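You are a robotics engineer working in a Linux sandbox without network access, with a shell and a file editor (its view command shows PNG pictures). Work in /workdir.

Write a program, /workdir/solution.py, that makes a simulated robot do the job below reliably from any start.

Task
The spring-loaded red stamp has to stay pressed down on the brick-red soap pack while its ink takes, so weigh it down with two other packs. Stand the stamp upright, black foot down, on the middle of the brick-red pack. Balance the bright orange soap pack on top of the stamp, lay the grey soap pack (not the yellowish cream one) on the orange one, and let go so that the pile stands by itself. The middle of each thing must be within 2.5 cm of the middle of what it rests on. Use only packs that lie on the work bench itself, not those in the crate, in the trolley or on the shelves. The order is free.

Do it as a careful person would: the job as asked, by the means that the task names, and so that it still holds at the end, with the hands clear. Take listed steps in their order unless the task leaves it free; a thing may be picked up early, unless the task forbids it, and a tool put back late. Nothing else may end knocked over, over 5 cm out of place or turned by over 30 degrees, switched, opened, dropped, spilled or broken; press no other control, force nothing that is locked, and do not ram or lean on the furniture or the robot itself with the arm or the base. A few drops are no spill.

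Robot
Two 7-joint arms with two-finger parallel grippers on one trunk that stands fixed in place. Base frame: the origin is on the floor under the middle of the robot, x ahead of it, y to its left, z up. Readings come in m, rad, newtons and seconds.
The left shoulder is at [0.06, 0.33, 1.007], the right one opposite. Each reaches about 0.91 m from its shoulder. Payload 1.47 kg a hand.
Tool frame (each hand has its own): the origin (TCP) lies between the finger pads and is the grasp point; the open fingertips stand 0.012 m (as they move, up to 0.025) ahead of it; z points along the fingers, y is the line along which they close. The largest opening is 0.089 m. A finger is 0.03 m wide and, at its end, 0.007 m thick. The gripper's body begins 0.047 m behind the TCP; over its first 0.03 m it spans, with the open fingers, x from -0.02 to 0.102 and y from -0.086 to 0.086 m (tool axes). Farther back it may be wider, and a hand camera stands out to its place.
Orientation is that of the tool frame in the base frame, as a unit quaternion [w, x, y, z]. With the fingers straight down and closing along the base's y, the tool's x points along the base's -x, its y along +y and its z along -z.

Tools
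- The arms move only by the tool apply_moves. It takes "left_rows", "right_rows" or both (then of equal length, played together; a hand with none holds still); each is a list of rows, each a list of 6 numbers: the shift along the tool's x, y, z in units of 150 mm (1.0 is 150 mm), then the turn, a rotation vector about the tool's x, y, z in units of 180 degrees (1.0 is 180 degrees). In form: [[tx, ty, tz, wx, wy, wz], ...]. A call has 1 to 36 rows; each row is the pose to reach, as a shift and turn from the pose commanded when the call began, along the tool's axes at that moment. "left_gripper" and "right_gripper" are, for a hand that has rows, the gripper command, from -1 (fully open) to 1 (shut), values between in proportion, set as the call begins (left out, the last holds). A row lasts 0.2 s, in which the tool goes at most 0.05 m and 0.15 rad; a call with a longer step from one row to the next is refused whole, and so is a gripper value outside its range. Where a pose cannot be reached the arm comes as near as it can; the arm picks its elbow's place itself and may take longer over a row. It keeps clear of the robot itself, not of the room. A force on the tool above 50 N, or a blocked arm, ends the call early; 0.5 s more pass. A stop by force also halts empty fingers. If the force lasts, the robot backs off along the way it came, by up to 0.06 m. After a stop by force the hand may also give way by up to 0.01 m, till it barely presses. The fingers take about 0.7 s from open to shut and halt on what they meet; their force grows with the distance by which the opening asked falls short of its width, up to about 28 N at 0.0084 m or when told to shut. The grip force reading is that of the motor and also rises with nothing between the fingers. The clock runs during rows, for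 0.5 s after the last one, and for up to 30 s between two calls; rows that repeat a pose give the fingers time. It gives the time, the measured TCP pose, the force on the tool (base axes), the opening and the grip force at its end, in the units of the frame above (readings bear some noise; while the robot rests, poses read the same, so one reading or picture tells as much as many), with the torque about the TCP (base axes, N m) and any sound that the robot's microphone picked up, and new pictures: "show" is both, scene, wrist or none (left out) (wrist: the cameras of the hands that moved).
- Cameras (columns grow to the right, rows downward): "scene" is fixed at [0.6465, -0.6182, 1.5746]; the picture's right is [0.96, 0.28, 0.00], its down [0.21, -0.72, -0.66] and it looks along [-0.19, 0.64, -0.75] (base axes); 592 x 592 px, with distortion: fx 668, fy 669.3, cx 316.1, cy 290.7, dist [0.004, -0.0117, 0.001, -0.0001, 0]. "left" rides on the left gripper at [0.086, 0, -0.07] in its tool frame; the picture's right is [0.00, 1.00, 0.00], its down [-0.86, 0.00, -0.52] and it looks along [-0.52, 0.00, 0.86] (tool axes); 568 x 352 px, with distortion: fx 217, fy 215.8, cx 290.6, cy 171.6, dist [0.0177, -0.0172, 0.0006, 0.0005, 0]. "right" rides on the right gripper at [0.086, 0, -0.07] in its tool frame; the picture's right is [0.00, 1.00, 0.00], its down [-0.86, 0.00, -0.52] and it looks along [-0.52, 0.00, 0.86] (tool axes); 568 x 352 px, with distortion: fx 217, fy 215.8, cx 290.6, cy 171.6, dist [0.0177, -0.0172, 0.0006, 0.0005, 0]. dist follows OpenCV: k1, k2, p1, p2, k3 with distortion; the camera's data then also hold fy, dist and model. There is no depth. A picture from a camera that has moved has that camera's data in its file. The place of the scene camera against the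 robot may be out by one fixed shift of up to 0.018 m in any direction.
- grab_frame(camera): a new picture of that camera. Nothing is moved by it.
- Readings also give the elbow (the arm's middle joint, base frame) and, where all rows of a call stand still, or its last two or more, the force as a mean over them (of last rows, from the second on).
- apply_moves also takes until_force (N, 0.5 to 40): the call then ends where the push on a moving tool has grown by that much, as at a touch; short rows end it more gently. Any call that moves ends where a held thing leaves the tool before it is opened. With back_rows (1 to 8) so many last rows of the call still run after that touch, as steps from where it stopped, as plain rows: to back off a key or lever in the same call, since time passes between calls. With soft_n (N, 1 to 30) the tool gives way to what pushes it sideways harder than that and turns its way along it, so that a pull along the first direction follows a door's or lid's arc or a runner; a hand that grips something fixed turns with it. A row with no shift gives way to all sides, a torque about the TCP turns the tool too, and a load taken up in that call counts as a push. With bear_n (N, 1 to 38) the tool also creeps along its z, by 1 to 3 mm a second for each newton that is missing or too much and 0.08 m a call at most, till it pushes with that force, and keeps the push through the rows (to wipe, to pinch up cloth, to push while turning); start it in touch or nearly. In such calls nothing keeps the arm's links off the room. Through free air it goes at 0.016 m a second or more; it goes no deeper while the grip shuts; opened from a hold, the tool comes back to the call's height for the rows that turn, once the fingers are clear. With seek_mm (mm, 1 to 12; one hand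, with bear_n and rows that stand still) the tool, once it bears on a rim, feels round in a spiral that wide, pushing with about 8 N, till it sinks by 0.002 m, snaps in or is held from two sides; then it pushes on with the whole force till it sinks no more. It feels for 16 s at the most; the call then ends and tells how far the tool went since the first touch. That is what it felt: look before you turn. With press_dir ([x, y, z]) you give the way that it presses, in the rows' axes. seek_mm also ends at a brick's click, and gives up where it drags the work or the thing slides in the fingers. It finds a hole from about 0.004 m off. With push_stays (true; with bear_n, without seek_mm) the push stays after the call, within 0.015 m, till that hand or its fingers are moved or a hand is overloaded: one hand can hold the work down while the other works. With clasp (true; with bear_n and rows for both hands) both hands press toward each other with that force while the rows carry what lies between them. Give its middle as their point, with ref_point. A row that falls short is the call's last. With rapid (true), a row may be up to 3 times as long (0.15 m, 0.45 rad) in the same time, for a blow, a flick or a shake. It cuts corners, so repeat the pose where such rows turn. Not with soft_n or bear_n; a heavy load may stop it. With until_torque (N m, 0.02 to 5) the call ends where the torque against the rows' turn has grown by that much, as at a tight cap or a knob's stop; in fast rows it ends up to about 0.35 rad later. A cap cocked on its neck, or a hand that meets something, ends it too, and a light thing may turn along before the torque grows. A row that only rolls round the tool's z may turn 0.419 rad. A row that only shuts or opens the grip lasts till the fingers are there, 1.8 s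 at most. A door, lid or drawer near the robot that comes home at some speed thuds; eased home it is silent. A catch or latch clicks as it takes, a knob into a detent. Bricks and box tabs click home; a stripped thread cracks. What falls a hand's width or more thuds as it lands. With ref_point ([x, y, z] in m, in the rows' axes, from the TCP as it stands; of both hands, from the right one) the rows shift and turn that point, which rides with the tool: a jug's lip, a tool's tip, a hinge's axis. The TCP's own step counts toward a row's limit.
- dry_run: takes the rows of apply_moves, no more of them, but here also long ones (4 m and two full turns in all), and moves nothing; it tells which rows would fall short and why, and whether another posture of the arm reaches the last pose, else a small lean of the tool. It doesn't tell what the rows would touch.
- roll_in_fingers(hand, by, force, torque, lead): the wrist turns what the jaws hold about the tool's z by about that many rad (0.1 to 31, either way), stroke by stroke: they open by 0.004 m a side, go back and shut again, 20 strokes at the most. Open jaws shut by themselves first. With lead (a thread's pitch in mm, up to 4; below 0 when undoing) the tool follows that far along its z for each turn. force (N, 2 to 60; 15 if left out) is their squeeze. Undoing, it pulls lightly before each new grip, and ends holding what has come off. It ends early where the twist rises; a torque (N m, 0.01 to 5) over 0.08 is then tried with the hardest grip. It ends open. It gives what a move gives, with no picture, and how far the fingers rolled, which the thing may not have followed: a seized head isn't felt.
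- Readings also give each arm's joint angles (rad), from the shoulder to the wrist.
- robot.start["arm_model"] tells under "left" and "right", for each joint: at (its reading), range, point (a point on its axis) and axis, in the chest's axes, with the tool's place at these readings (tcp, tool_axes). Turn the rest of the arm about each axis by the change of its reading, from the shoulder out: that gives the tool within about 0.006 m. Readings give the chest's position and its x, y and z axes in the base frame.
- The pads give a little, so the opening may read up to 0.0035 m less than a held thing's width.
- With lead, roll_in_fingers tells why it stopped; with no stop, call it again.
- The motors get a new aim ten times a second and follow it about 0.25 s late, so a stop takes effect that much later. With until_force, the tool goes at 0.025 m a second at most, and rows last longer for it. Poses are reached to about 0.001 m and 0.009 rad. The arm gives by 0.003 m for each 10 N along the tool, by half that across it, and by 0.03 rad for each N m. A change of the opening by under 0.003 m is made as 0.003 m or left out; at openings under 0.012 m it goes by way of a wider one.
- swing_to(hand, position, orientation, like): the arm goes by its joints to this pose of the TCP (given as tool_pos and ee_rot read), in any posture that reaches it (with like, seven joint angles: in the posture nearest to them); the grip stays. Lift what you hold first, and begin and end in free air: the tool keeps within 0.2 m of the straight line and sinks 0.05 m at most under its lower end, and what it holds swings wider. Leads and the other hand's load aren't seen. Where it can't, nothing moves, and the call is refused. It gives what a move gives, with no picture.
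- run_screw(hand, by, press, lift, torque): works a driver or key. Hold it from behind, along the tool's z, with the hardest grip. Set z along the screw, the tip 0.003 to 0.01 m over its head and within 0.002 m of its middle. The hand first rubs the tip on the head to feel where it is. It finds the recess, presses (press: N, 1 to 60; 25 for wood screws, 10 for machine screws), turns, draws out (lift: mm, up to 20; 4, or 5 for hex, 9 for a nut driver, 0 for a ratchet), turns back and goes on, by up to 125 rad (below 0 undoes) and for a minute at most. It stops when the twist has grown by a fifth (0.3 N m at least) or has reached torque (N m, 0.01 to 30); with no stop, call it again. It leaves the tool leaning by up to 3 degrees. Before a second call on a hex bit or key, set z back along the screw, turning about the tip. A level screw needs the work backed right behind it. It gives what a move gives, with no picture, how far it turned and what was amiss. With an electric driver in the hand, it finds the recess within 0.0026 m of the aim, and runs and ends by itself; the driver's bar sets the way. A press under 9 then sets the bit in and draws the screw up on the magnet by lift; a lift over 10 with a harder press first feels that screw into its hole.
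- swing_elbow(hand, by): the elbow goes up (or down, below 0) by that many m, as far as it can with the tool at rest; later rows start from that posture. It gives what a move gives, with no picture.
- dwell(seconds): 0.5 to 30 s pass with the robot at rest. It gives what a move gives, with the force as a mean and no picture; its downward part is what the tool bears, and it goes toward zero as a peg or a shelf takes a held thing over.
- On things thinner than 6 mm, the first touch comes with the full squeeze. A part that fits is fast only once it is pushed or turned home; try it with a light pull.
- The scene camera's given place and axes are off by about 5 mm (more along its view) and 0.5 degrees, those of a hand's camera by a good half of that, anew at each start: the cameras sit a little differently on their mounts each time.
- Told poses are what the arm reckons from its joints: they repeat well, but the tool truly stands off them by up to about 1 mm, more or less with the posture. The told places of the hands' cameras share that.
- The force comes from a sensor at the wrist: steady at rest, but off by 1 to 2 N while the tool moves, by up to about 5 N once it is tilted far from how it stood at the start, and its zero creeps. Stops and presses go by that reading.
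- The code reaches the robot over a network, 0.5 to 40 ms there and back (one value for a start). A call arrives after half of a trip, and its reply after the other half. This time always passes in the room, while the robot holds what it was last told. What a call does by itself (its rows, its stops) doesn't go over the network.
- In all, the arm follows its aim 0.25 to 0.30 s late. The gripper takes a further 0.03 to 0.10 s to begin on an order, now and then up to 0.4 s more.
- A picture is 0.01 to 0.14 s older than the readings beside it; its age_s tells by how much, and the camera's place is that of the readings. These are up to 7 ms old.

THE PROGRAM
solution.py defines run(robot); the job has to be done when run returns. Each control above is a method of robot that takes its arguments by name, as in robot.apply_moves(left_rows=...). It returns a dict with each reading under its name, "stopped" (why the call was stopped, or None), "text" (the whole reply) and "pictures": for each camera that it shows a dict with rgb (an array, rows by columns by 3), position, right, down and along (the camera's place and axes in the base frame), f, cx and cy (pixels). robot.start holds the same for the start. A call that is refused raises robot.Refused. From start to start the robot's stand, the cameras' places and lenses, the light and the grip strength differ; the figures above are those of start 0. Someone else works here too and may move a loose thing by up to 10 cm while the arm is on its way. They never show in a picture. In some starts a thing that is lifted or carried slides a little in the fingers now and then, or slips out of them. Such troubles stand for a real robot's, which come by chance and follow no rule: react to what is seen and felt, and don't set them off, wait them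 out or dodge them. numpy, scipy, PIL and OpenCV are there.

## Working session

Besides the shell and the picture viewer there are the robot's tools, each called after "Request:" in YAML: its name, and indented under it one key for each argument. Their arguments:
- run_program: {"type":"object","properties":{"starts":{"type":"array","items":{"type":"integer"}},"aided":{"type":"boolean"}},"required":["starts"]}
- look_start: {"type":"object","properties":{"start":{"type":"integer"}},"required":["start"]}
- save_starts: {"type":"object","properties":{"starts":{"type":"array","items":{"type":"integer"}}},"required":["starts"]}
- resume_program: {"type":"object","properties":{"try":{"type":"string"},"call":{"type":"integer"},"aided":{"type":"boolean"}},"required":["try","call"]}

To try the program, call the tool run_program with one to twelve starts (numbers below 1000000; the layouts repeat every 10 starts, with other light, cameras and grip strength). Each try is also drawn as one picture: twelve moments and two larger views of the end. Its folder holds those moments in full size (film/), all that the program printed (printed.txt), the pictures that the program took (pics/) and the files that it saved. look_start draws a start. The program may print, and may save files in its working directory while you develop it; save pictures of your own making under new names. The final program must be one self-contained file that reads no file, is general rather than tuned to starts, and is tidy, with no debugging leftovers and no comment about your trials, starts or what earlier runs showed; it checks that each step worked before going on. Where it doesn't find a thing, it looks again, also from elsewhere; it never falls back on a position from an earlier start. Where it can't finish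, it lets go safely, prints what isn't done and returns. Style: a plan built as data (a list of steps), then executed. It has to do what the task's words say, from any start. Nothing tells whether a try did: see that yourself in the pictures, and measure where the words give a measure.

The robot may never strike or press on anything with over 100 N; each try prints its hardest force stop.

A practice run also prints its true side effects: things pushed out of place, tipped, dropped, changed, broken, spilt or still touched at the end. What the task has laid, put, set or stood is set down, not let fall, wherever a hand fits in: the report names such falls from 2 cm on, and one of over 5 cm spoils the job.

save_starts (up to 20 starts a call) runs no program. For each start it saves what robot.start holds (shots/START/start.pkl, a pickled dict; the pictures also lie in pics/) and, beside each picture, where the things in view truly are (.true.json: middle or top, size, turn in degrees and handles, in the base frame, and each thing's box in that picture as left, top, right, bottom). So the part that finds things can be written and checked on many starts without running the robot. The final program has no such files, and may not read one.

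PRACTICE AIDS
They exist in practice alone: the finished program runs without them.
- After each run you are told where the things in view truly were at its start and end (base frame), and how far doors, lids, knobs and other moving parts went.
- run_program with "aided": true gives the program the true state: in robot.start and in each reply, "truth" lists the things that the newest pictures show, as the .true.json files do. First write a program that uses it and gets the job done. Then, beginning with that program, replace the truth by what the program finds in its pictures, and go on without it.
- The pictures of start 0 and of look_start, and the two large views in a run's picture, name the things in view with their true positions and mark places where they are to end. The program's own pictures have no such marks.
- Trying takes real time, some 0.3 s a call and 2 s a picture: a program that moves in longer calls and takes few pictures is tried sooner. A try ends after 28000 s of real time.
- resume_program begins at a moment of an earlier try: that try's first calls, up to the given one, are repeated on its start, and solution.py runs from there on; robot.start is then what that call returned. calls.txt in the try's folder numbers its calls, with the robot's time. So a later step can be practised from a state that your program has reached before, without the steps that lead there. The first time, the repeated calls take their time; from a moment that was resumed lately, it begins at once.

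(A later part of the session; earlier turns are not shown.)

Request:
run_program:
  starts: [1000,1001,1002,1003,1004,1005,1006,1007,1008,1009]

```text
start 1000: the program ran to its end; ended at 223 s after 164 calls; force stops 0; side effects: none; picture: runs/040_start1000/film.png
truly, at the start (base frame, m): self-inking stamp middle [0.6, 0.07, 0.894], turned 90.0 degrees; turmeric soap pack middle [0.62, -0.1, 0.878], turned 90.0 degrees; sticky herbal soap pack middle [0.62, -0.3, 0.878], turned 90.0 degrees; dusty rose soap pack middle [0.64, 0.2, 0.879], turned 90.0 degrees; stamp's sprung foot middle [0.6, 0.07, 0.869], slid to -0.0 (shut 0.0, open 0.012)
truly, at the end (base frame, m): self-inking stamp middle [0.621, -0.102, 0.938], turned 0.0 degrees; turmeric soap pack middle [0.62, -0.1, 0.878], turned 90.0 degrees; sticky herbal soap pack middle [0.62, -0.101, 0.998], turned 90.0 degrees; dusty rose soap pack middle [0.618, -0.102, 1.055], turned 75.0 degrees; stamp's sprung foot middle [0.621, -0.102, 0.925], slid to 0.012 (shut 0.0, open 0.012)
truly, parts that move: stamp's sprung foot slides from 0 (shut) to 12 (open) mm: -0 at the start, -0 to 12 on the way, 12 at the end; scan key slides from 0 (shut) to 2 (open) mm: -0 at the start, -0 to -0 on the way, -0 at the end
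Setting the stamp on the brick-red pack.
Setting the orange pack on the stamp.
Setback: the orange pack has moved.
Setting the orange pack on the stamp.
Setting the grey pack on the orange pack.
The pile stands.

start 1001: the program ran to its end; ended at 187 s after 140 calls; force stops 0; side effects: none; picture: runs/040_start1001/film.png
truly, at the start (base frame, m): self-inking stamp middle [0.55, 0.17, 0.894], turned 90.0 degrees; turmeric soap pack middle [0.57, 0.0, 0.878], turned 90.0 degrees; sticky herbal soap pack middle [0.57, -0.2, 0.878], turned 90.0 degrees; dusty rose soap pack middle [0.59, 0.3, 0.879], turned 90.0 degrees; stamp's sprung foot middle [0.55, 0.17, 0.869], slid to -0.0 (shut 0.0, open 0.012)
truly, at the end (base frame, m): self-inking stamp middle [0.57, 0.001, 0.938], turned 0.0 degrees; turmeric soap pack middle [0.57, 0.0, 0.878], turned 90.0 degrees; sticky herbal soap pack middle [0.57, 0.002, 0.998], turned 89.0 degrees; dusty rose soap pack middle [0.57, 0.001, 1.055], turned 89.0 degrees; stamp's sprung foot middle [0.57, 0.001, 0.925], slid to 0.012 (shut 0.0, open 0.012)
truly, parts that move: stamp's sprung foot slides from 0 (shut) to 12 (open) mm: -0 at the start, -0 to 12 on the way, 12 at the end
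Setting the stamp on the brick-red pack.
Setting the orange pack on the stamp.
Setting the grey pack on the orange pack.
The pile stands.

start 1002: the program ran to its end; ended at 221 s after 159 calls; force stops 0; side effects: none; picture: runs/040_start1002/film.png
truly, at the start (base frame, m): self-inking stamp middle [0.55, 0.12, 0.894], turned 90.0 degrees; turmeric soap pack middle [0.57, -0.05, 0.878], turned 90.0 degrees; sticky herbal soap pack middle [0.57, -0.25, 0.878], turned 90.0 degrees; dusty rose soap pack middle [0.59, 0.25, 0.879], turned 90.0 degrees; stamp's sprung foot middle [0.55, 0.12, 0.869], slid to -0.0 (shut 0.0, open 0.012)
truly, at the end (base frame, m): self-inking stamp middle [0.57, -0.051, 0.938], turned 0.0 degrees; turmeric soap pack middle [0.57, -0.05, 0.878], turned 90.0 degrees; sticky herbal soap pack middle [0.57, -0.05, 0.998], turned 90.0 degrees; dusty rose soap pack middle [0.568, -0.05, 1.055], turned 90.0 degrees; stamp's sprung foot middle [0.57, -0.051, 0.925], slid to 0.012 (shut 0.0, open 0.012)
truly, parts that move: stamp's sprung foot slides from 0 (shut) to 12 (open) mm: -0 at the start, -0 to 12 on the way, 12 at the end; scan key slides from 0 (shut) to 2 (open) mm: -0 at the start, -0 to -0 on the way, -0 at the end
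Setting the stamp on the brick-red pack.
Setting the orange pack on the stamp.
Setback: the orange pack has moved.
Setting the orange pack on the stamp.
Setting the grey pack on the orange pack.
The pile stands.

start 1003: the program ran to its end; ended at 184 s after 140 calls; force stops 0; side effects: none; picture: runs/040_start1003/film.png
truly, at the start (base frame, m): self-inking stamp middle [0.6, 0.07, 0.894], turned 90.0 degrees; turmeric soap pack middle [0.62, -0.1, 0.878], turned 90.0 degrees; sticky herbal soap pack middle [0.62, -0.3, 0.878], turned 90.0 degrees; dusty rose soap pack middle [0.64, 0.2, 0.879], turned 90.0 degrees; stamp's sprung foot middle [0.6, 0.07, 0.869], slid to -0.0 (shut 0.0, open 0.012)
truly, at the end (base frame, m): self-inking stamp middle [0.619, -0.101, 0.938], turned 1.0 degrees; turmeric soap pack middle [0.62, -0.1, 0.878], turned 90.0 degrees; sticky herbal soap pack middle [0.62, -0.101, 0.998], turned 90.0 degrees; dusty rose soap pack middle [0.617, -0.102, 1.055], turned 75.0 degrees; stamp's sprung foot middle [0.619, -0.101, 0.925], slid to 0.012 (shut 0.0, open 0.012)
truly, parts that move: stamp's sprung foot slides from 0 (shut) to 12 (open) mm: -0 at the start, -0 to 12 on the way, 12 at the end
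Setting the stamp on the brick-red pack.
Setting the orange pack on the stamp.
Setting the grey pack on the orange pack.
The pile stands.

start 1004: the program ran to its end; ended at 182 s after 141 calls; force stops 0; side effects: none; picture: runs/040_start1004/film.png
truly, at the start (base frame, m): self-inking stamp middle [0.55, 0.17, 0.894], turned 90.0 degrees; turmeric soap pack middle [0.57, 0.0, 0.878], turned 90.0 degrees; sticky herbal soap pack middle [0.57, -0.2, 0.878], turned 90.0 degrees; dusty rose soap pack middle [0.59, 0.3, 0.879], turned 90.0 degrees; stamp's sprung foot middle [0.55, 0.17, 0.869], slid to -0.0 (shut 0.0, open 0.012)
truly, at the end (base frame, m): self-inking stamp middle [0.57, 0.001, 0.938], turned -180.0 degrees; turmeric soap pack middle [0.57, 0.0, 0.878], turned 90.0 degrees; sticky herbal soap pack middle [0.57, 0.003, 0.998], turned 90.0 degrees; dusty rose soap pack middle [0.568, 0.004, 1.055], turned 90.0 degrees; stamp's sprung foot middle [0.57, 0.001, 0.925], slid to 0.012 (shut 0.0, open 0.012)
truly, parts that move: stamp's sprung foot slides from 0 (shut) to 12 (open) mm: -0 at the start, -0 to 12 on the way, 12 at the end
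Setting the stamp on the brick-red pack.
Setting the orange pack on the stamp.
Setting the grey pack on the orange pack.
The pile stands.

start 1005: the program ran to its end; ended at 184 s after 138 calls; force stops 0; side effects: none; picture: runs/040_start1005/film.png
truly, at the start (base frame, m): self-inking stamp middle [0.55, 0.12, 0.894], turned 90.0 degrees; turmeric soap pack middle [0.57, -0.05, 0.878], turned 90.0 degrees; sticky herbal soap pack middle [0.57, -0.25, 0.878], turned 90.0 degrees; dusty rose soap pack middle [0.59, 0.25, 0.879], turned 90.0 degrees; stamp's sprung foot middle [0.55, 0.12, 0.869], slid to -0.0 (shut 0.0, open 0.012)
truly, at the end (base frame, m): self-inking stamp middle [0.57, -0.051, 0.938], turned 0.0 degrees; turmeric soap pack middle [0.57, -0.05, 0.878], turned 90.0 degrees; sticky herbal soap pack middle [0.571, -0.052, 0.998], turned 89.0 degrees; dusty rose soap pack middle [0.568, -0.052, 1.055], turned 89.0 degrees; stamp's sprung foot middle [0.57, -0.051, 0.925], slid to 0.012 (shut 0.0, open 0.012)
truly, parts that move: stamp's sprung foot slides from 0 (shut) to 12 (open) mm: -0 at the start, -0 to 12 on the way, 12 at the end; scan key slides from 0 (shut) to 2 (open) mm: -0 at the start, -0 to -0 on the way, -0 at the end; kitchen scale tare button slides from 0 (shut) to 2 (open) mm: -0 at the start, -0 to -0 on the way, -0 at the end
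Setting the stamp on the brick-red pack.
Setting the orange pack on the stamp.
Setting the grey pack on the orange pack.
The pile stands.

start 1006: the program ran to its end; ended at 274 s after 203 calls; force stops 0; side effects: none; picture: runs/040_start1006/film.png
truly, at the start (base frame, m): self-inking stamp middle [0.6, 0.07, 0.894], turned 90.0 degrees; turmeric soap pack middle [0.62, -0.1, 0.878], turned 90.0 degrees; sticky herbal soap pack middle [0.62, -0.3, 0.878], turned 90.0 degrees; dusty rose soap pack middle [0.64, 0.2, 0.879], turned 90.0 degrees; stamp's sprung foot middle [0.6, 0.07, 0.869], slid to -0.0 (shut 0.0, open 0.012)
truly, at the end (base frame, m): self-inking stamp middle [0.62, -0.099, 0.938], turned 0.0 degrees; turmeric soap pack middle [0.62, -0.1, 0.878], turned 90.0 degrees; sticky herbal soap pack middle [0.619, -0.099, 0.998], turned 91.0 degrees; dusty rose soap pack middle [0.617, -0.099, 1.055], turned 76.0 degrees; stamp's sprung foot middle [0.62, -0.099, 0.925], slid to 0.012 (shut 0.0, open 0.012)
truly, parts that move: stamp's sprung foot slides from 0 (shut) to 12 (open) mm: -0 at the start, -0 to 12 on the way, 12 at the end
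Setting the stamp on the brick-red pack.
Setting the orange pack on the stamp.
Setback: the orange pack is not in the fingers.
Setback: stopped in row 1 (right hand): the held thing left the tool; the commanded pose is now the measured one.
Setting the orange pack on the stamp.
Setback: the orange pack has moved.
Setting the orange pack on the stamp.
Setting the grey pack on the orange pack.
The pile stands.

start 1007: the program ran to its end; ended at 237 s after 171 calls; force stops 0; side effects: none; picture: runs/040_start1007/film.png
truly, at the start (base frame, m): self-inking stamp middle [0.55, 0.17, 0.894], turned 90.0 degrees; turmeric soap pack middle [0.57, 0.0, 0.878], turned 90.0 degrees; sticky herbal soap pack middle [0.57, -0.2, 0.878], turned 90.0 degrees; dusty rose soap pack middle [0.59, 0.3, 0.879], turned 90.0 degrees; stamp's sprung foot middle [0.55, 0.17, 0.869], slid to -0.0 (shut 0.0, open 0.012)
truly, at the end (base frame, m): self-inking stamp middle [0.568, 0.0, 0.938], turned 0.0 degrees; turmeric soap pack middle [0.57, 0.0, 0.878], turned 90.0 degrees; sticky herbal soap pack middle [0.568, 0.001, 0.998], turned 91.0 degrees; dusty rose soap pack middle [0.566, 0.001, 1.055], turned 91.0 degrees; stamp's sprung foot middle [0.568, 0.0, 0.925], slid to 0.012 (shut 0.0, open 0.012)
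truly, parts that move: stamp's sprung foot slides from 0 (shut) to 12 (open) mm: -0 at the start, -0 to 12 on the way, 12 at the end
Setting the stamp on the brick-red pack.
Setback: stopped in row 9 (right hand): the held thing left the tool; the commanded pose is now the measured one.
Setting the stamp on the brick-red pack.
Setting the orange pack on the stamp.
Setting the grey pack on the orange pack.
The pile stands.

start 1008: the program ran to its end; ended at 281 s after 201 calls; force stops 0; side effects: none; picture: runs/040_start1008/film.png
truly, at the start (base frame, m): self-inking stamp middle [0.55, 0.12, 0.894], turned 90.0 degrees; turmeric soap pack middle [0.57, -0.05, 0.878], turned 90.0 degrees; sticky herbal soap pack middle [0.57, -0.25, 0.878], turned 90.0 degrees; dusty rose soap pack middle [0.59, 0.25, 0.879], turned 90.0 degrees; stamp's sprung foot middle [0.55, 0.12, 0.869], slid to -0.0 (shut 0.0, open 0.012); shelf care card middle [0.77, -0.32, 0.85], turned -90.0 degrees
truly, at the end (base frame, m): self-inking stamp middle [0.57, -0.049, 0.938], turned 0.0 degrees; turmeric soap pack middle [0.57, -0.05, 0.878], turned 90.0 degrees; sticky herbal soap pack middle [0.569, -0.048, 0.998], turned 90.0 degrees; dusty rose soap pack middle [0.568, -0.049, 1.055], turned 92.0 degrees; stamp's sprung foot middle [0.57, -0.049, 0.925], slid to 0.012 (shut 0.0, open 0.012)
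truly, parts that move: stamp's sprung foot slides from 0 (shut) to 12 (open) mm: -0 at the start, -0 to 12 on the way, 12 at the end
Setting the stamp on the brick-red pack.
Setting the orange pack on the stamp.
Setting the grey pack on the orange pack.
Setback: stopped in row 4 (left hand): the held thing left the tool; the commanded pose is now the measured one.
Setting the grey pack on the orange pack.
Setback: the grey pack is not in the fingers.
Setback: stopped in row 4 (left hand): the held thing left the tool; the commanded pose is now the measured one.
Setting the grey pack on the orange pack.
The pile stands.

start 1009: the program ran to its end; ended at 189 s after 144 calls; force stops 0; side effects: none; picture: runs/040_start1009/film.png
truly, at the start (base frame, m): self-inking stamp middle [0.6, 0.07, 0.894], turned 90.0 degrees; turmeric soap pack middle [0.62, -0.1, 0.878], turned 90.0 degrees; sticky herbal soap pack middle [0.62, -0.3, 0.878], turned 90.0 degrees; dusty rose soap pack middle [0.64, 0.2, 0.879], turned 90.0 degrees; stamp's sprung foot middle [0.6, 0.07, 0.869], slid to -0.0 (shut 0.0, open 0.012)
truly, at the end (base frame, m): self-inking stamp middle [0.619, -0.101, 0.938], turned 1.0 degrees; turmeric soap pack middle [0.62, -0.1, 0.878], turned 90.0 degrees; sticky herbal soap pack middle [0.619, -0.102, 0.998], turned 90.0 degrees; dusty rose soap pack middle [0.618, -0.101, 1.055], turned 75.0 degrees; stamp's sprung foot middle [0.619, -0.101, 0.925], slid to 0.012 (shut 0.0, open 0.012)
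truly, parts that move: stamp's sprung foot slides from 0 (shut) to 12 (open) mm: -0 at the start, -0 to 12 on the way, 12 at the end
Setting the stamp on the brick-red pack.
Setting the orange pack on the stamp.
Setting the grey pack on the orange pack.
The pile stands.
```

```bash
cd /workdir && cmp solution.py dev/core.py && echo same && ls runs | tail -12 && ls runs/040_start1008 && cat runs/040_start1006/printed.txt && echo ---- && cat runs/040_start1007/printed.txt && echo ---- && cat runs/040_start1008/printed.txt
```

```text
same
038_start8
039_start60
040_start1000
040_start1001
040_start1002
040_start1003
040_start1004
040_start1005
040_start1006
040_start1007
040_start1008
040_start1009
calls.txt
film
film.png
pics
printed.txt
solution.py
Setting the stamp on the brick-red pack.
Setting the orange pack on the stamp.
Setback: the orange pack is not in the fingers.
Setback: stopped in row 1 (right hand): the held thing left the tool; the commanded pose is now the measured one.
Setting the orange pack on the stamp.
Setback: the orange pack has moved.
Setting the orange pack on the stamp.
Setting the grey pack on the orange pack.
The pile stands.
----
Setting the stamp on the brick-red pack.
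Setback: stopped in row 9 (right hand): the held thing left the tool; the commanded pose is now the measured one.
Setting the stamp on the brick-red pack.
Setting the orange pack on the stamp.
Setting the grey pack on the orange pack.
The pile stands.
----
Setting the stamp on the brick-red pack.
Setting the orange pack on the stamp.
Setting the grey pack on the orange pack.
Setback: stopped in row 4 (left hand): the held thing left the tool; the commanded pose is now the measured one.
Setting the grey pack on the orange pack.
Setback: the grey pack is not in the fingers.
Setback: stopped in row 4 (left hand): the held thing left the tool; the commanded pose is now the measured one.
Setting the grey pack on the orange pack.
The pile stands.
```

View /workdir/runs/040_start1008/film.png

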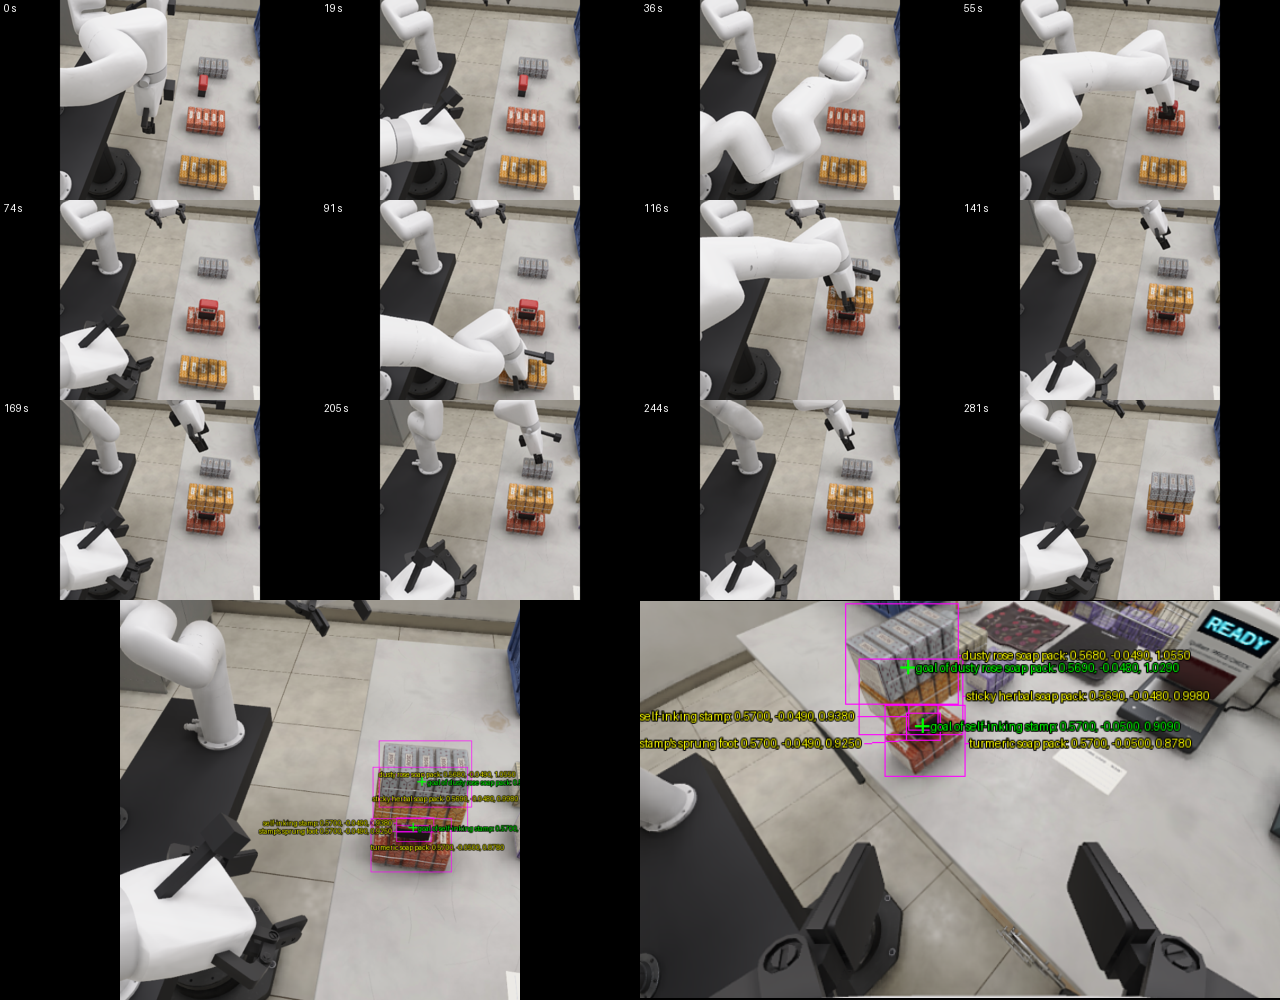

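View /workdir/runs/040_start1006/film.png

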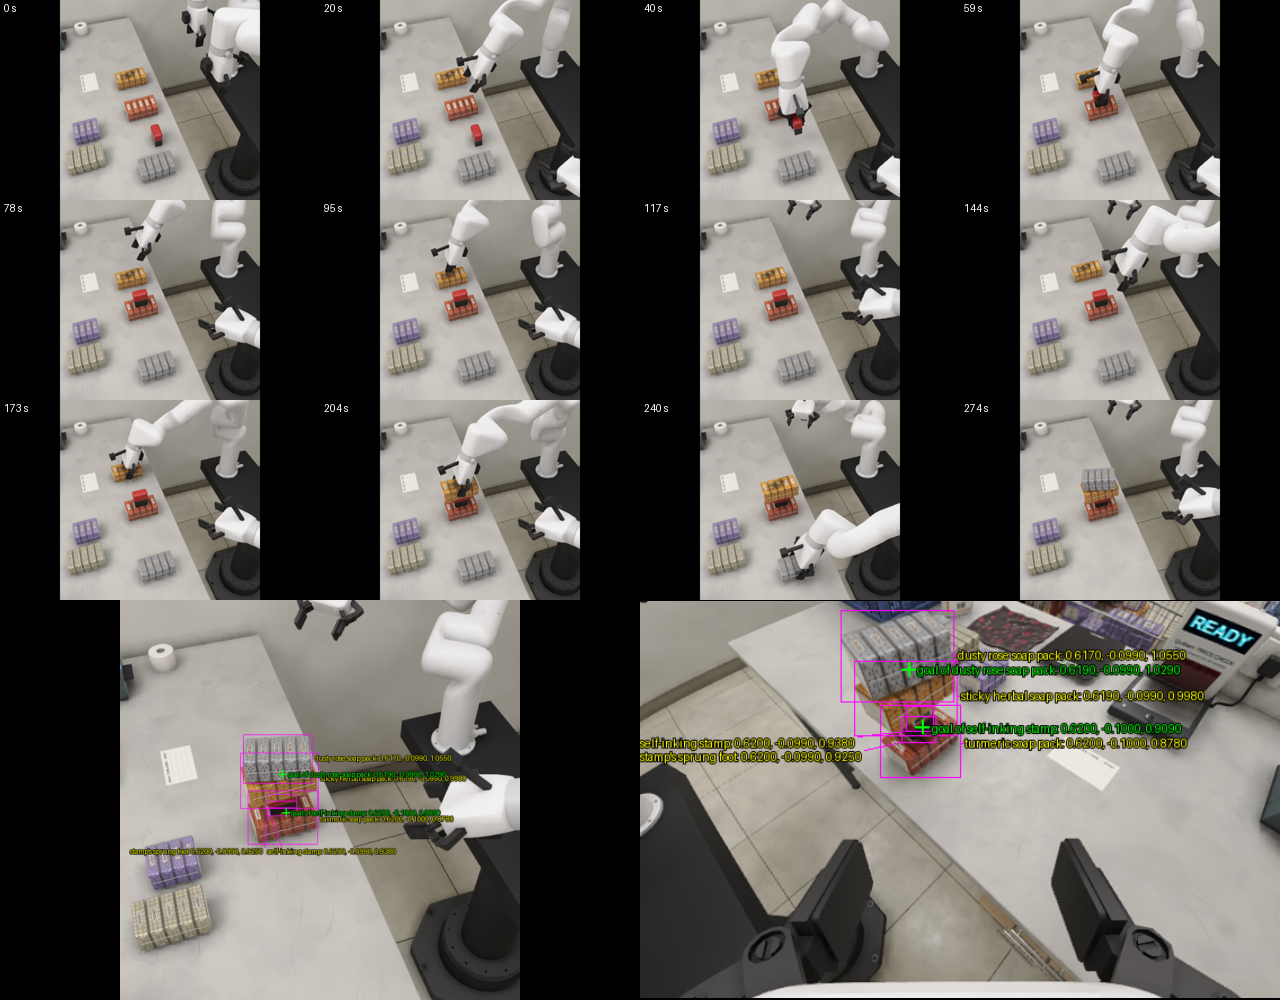

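```bash
cd /workdir && for s in 1000 1001 1002 1003 1004 1005 1009; do echo "== $s"; cat runs/040_start$s/printed.txt; echo; done
```

```text
== 1000
Setting the stamp on the brick-red pack.
Setting the orange pack on the stamp.
Setback: the orange pack has moved.
Setting the orange pack on the stamp.
Setting the grey pack on the orange pack.
The pile stands.

== 1001
Setting the stamp on the brick-red pack.
Setting the orange pack on the stamp.
Setting the grey pack on the orange pack.
The pile stands.

== 1002
Setting the stamp on the brick-red pack.
Setting the orange pack on the stamp.
Setback: the orange pack has moved.
Setting the orange pack on the stamp.
Setting the grey pack on the orange pack.
The pile stands.

== 1003
Setting the stamp on the brick-red pack.
Setting the orange pack on the stamp.
Setting the grey pack on the orange pack.
The pile stands.

== 1004
Setting the stamp on the brick-red pack.
Setting the orange pack on the stamp.
Setting the grey pack on the orange pack.
The pile stands.

== 1005
Setting the stamp on the brick-red pack.
Setting the orange pack on the stamp.
Setting the grey pack on the orange pack.
The pile stands.

== 1009
Setting the stamp on the brick-red pack.
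Setting the orange pack on the stamp.
Setting the grey pack on the orange pack.
The pile stands.
```

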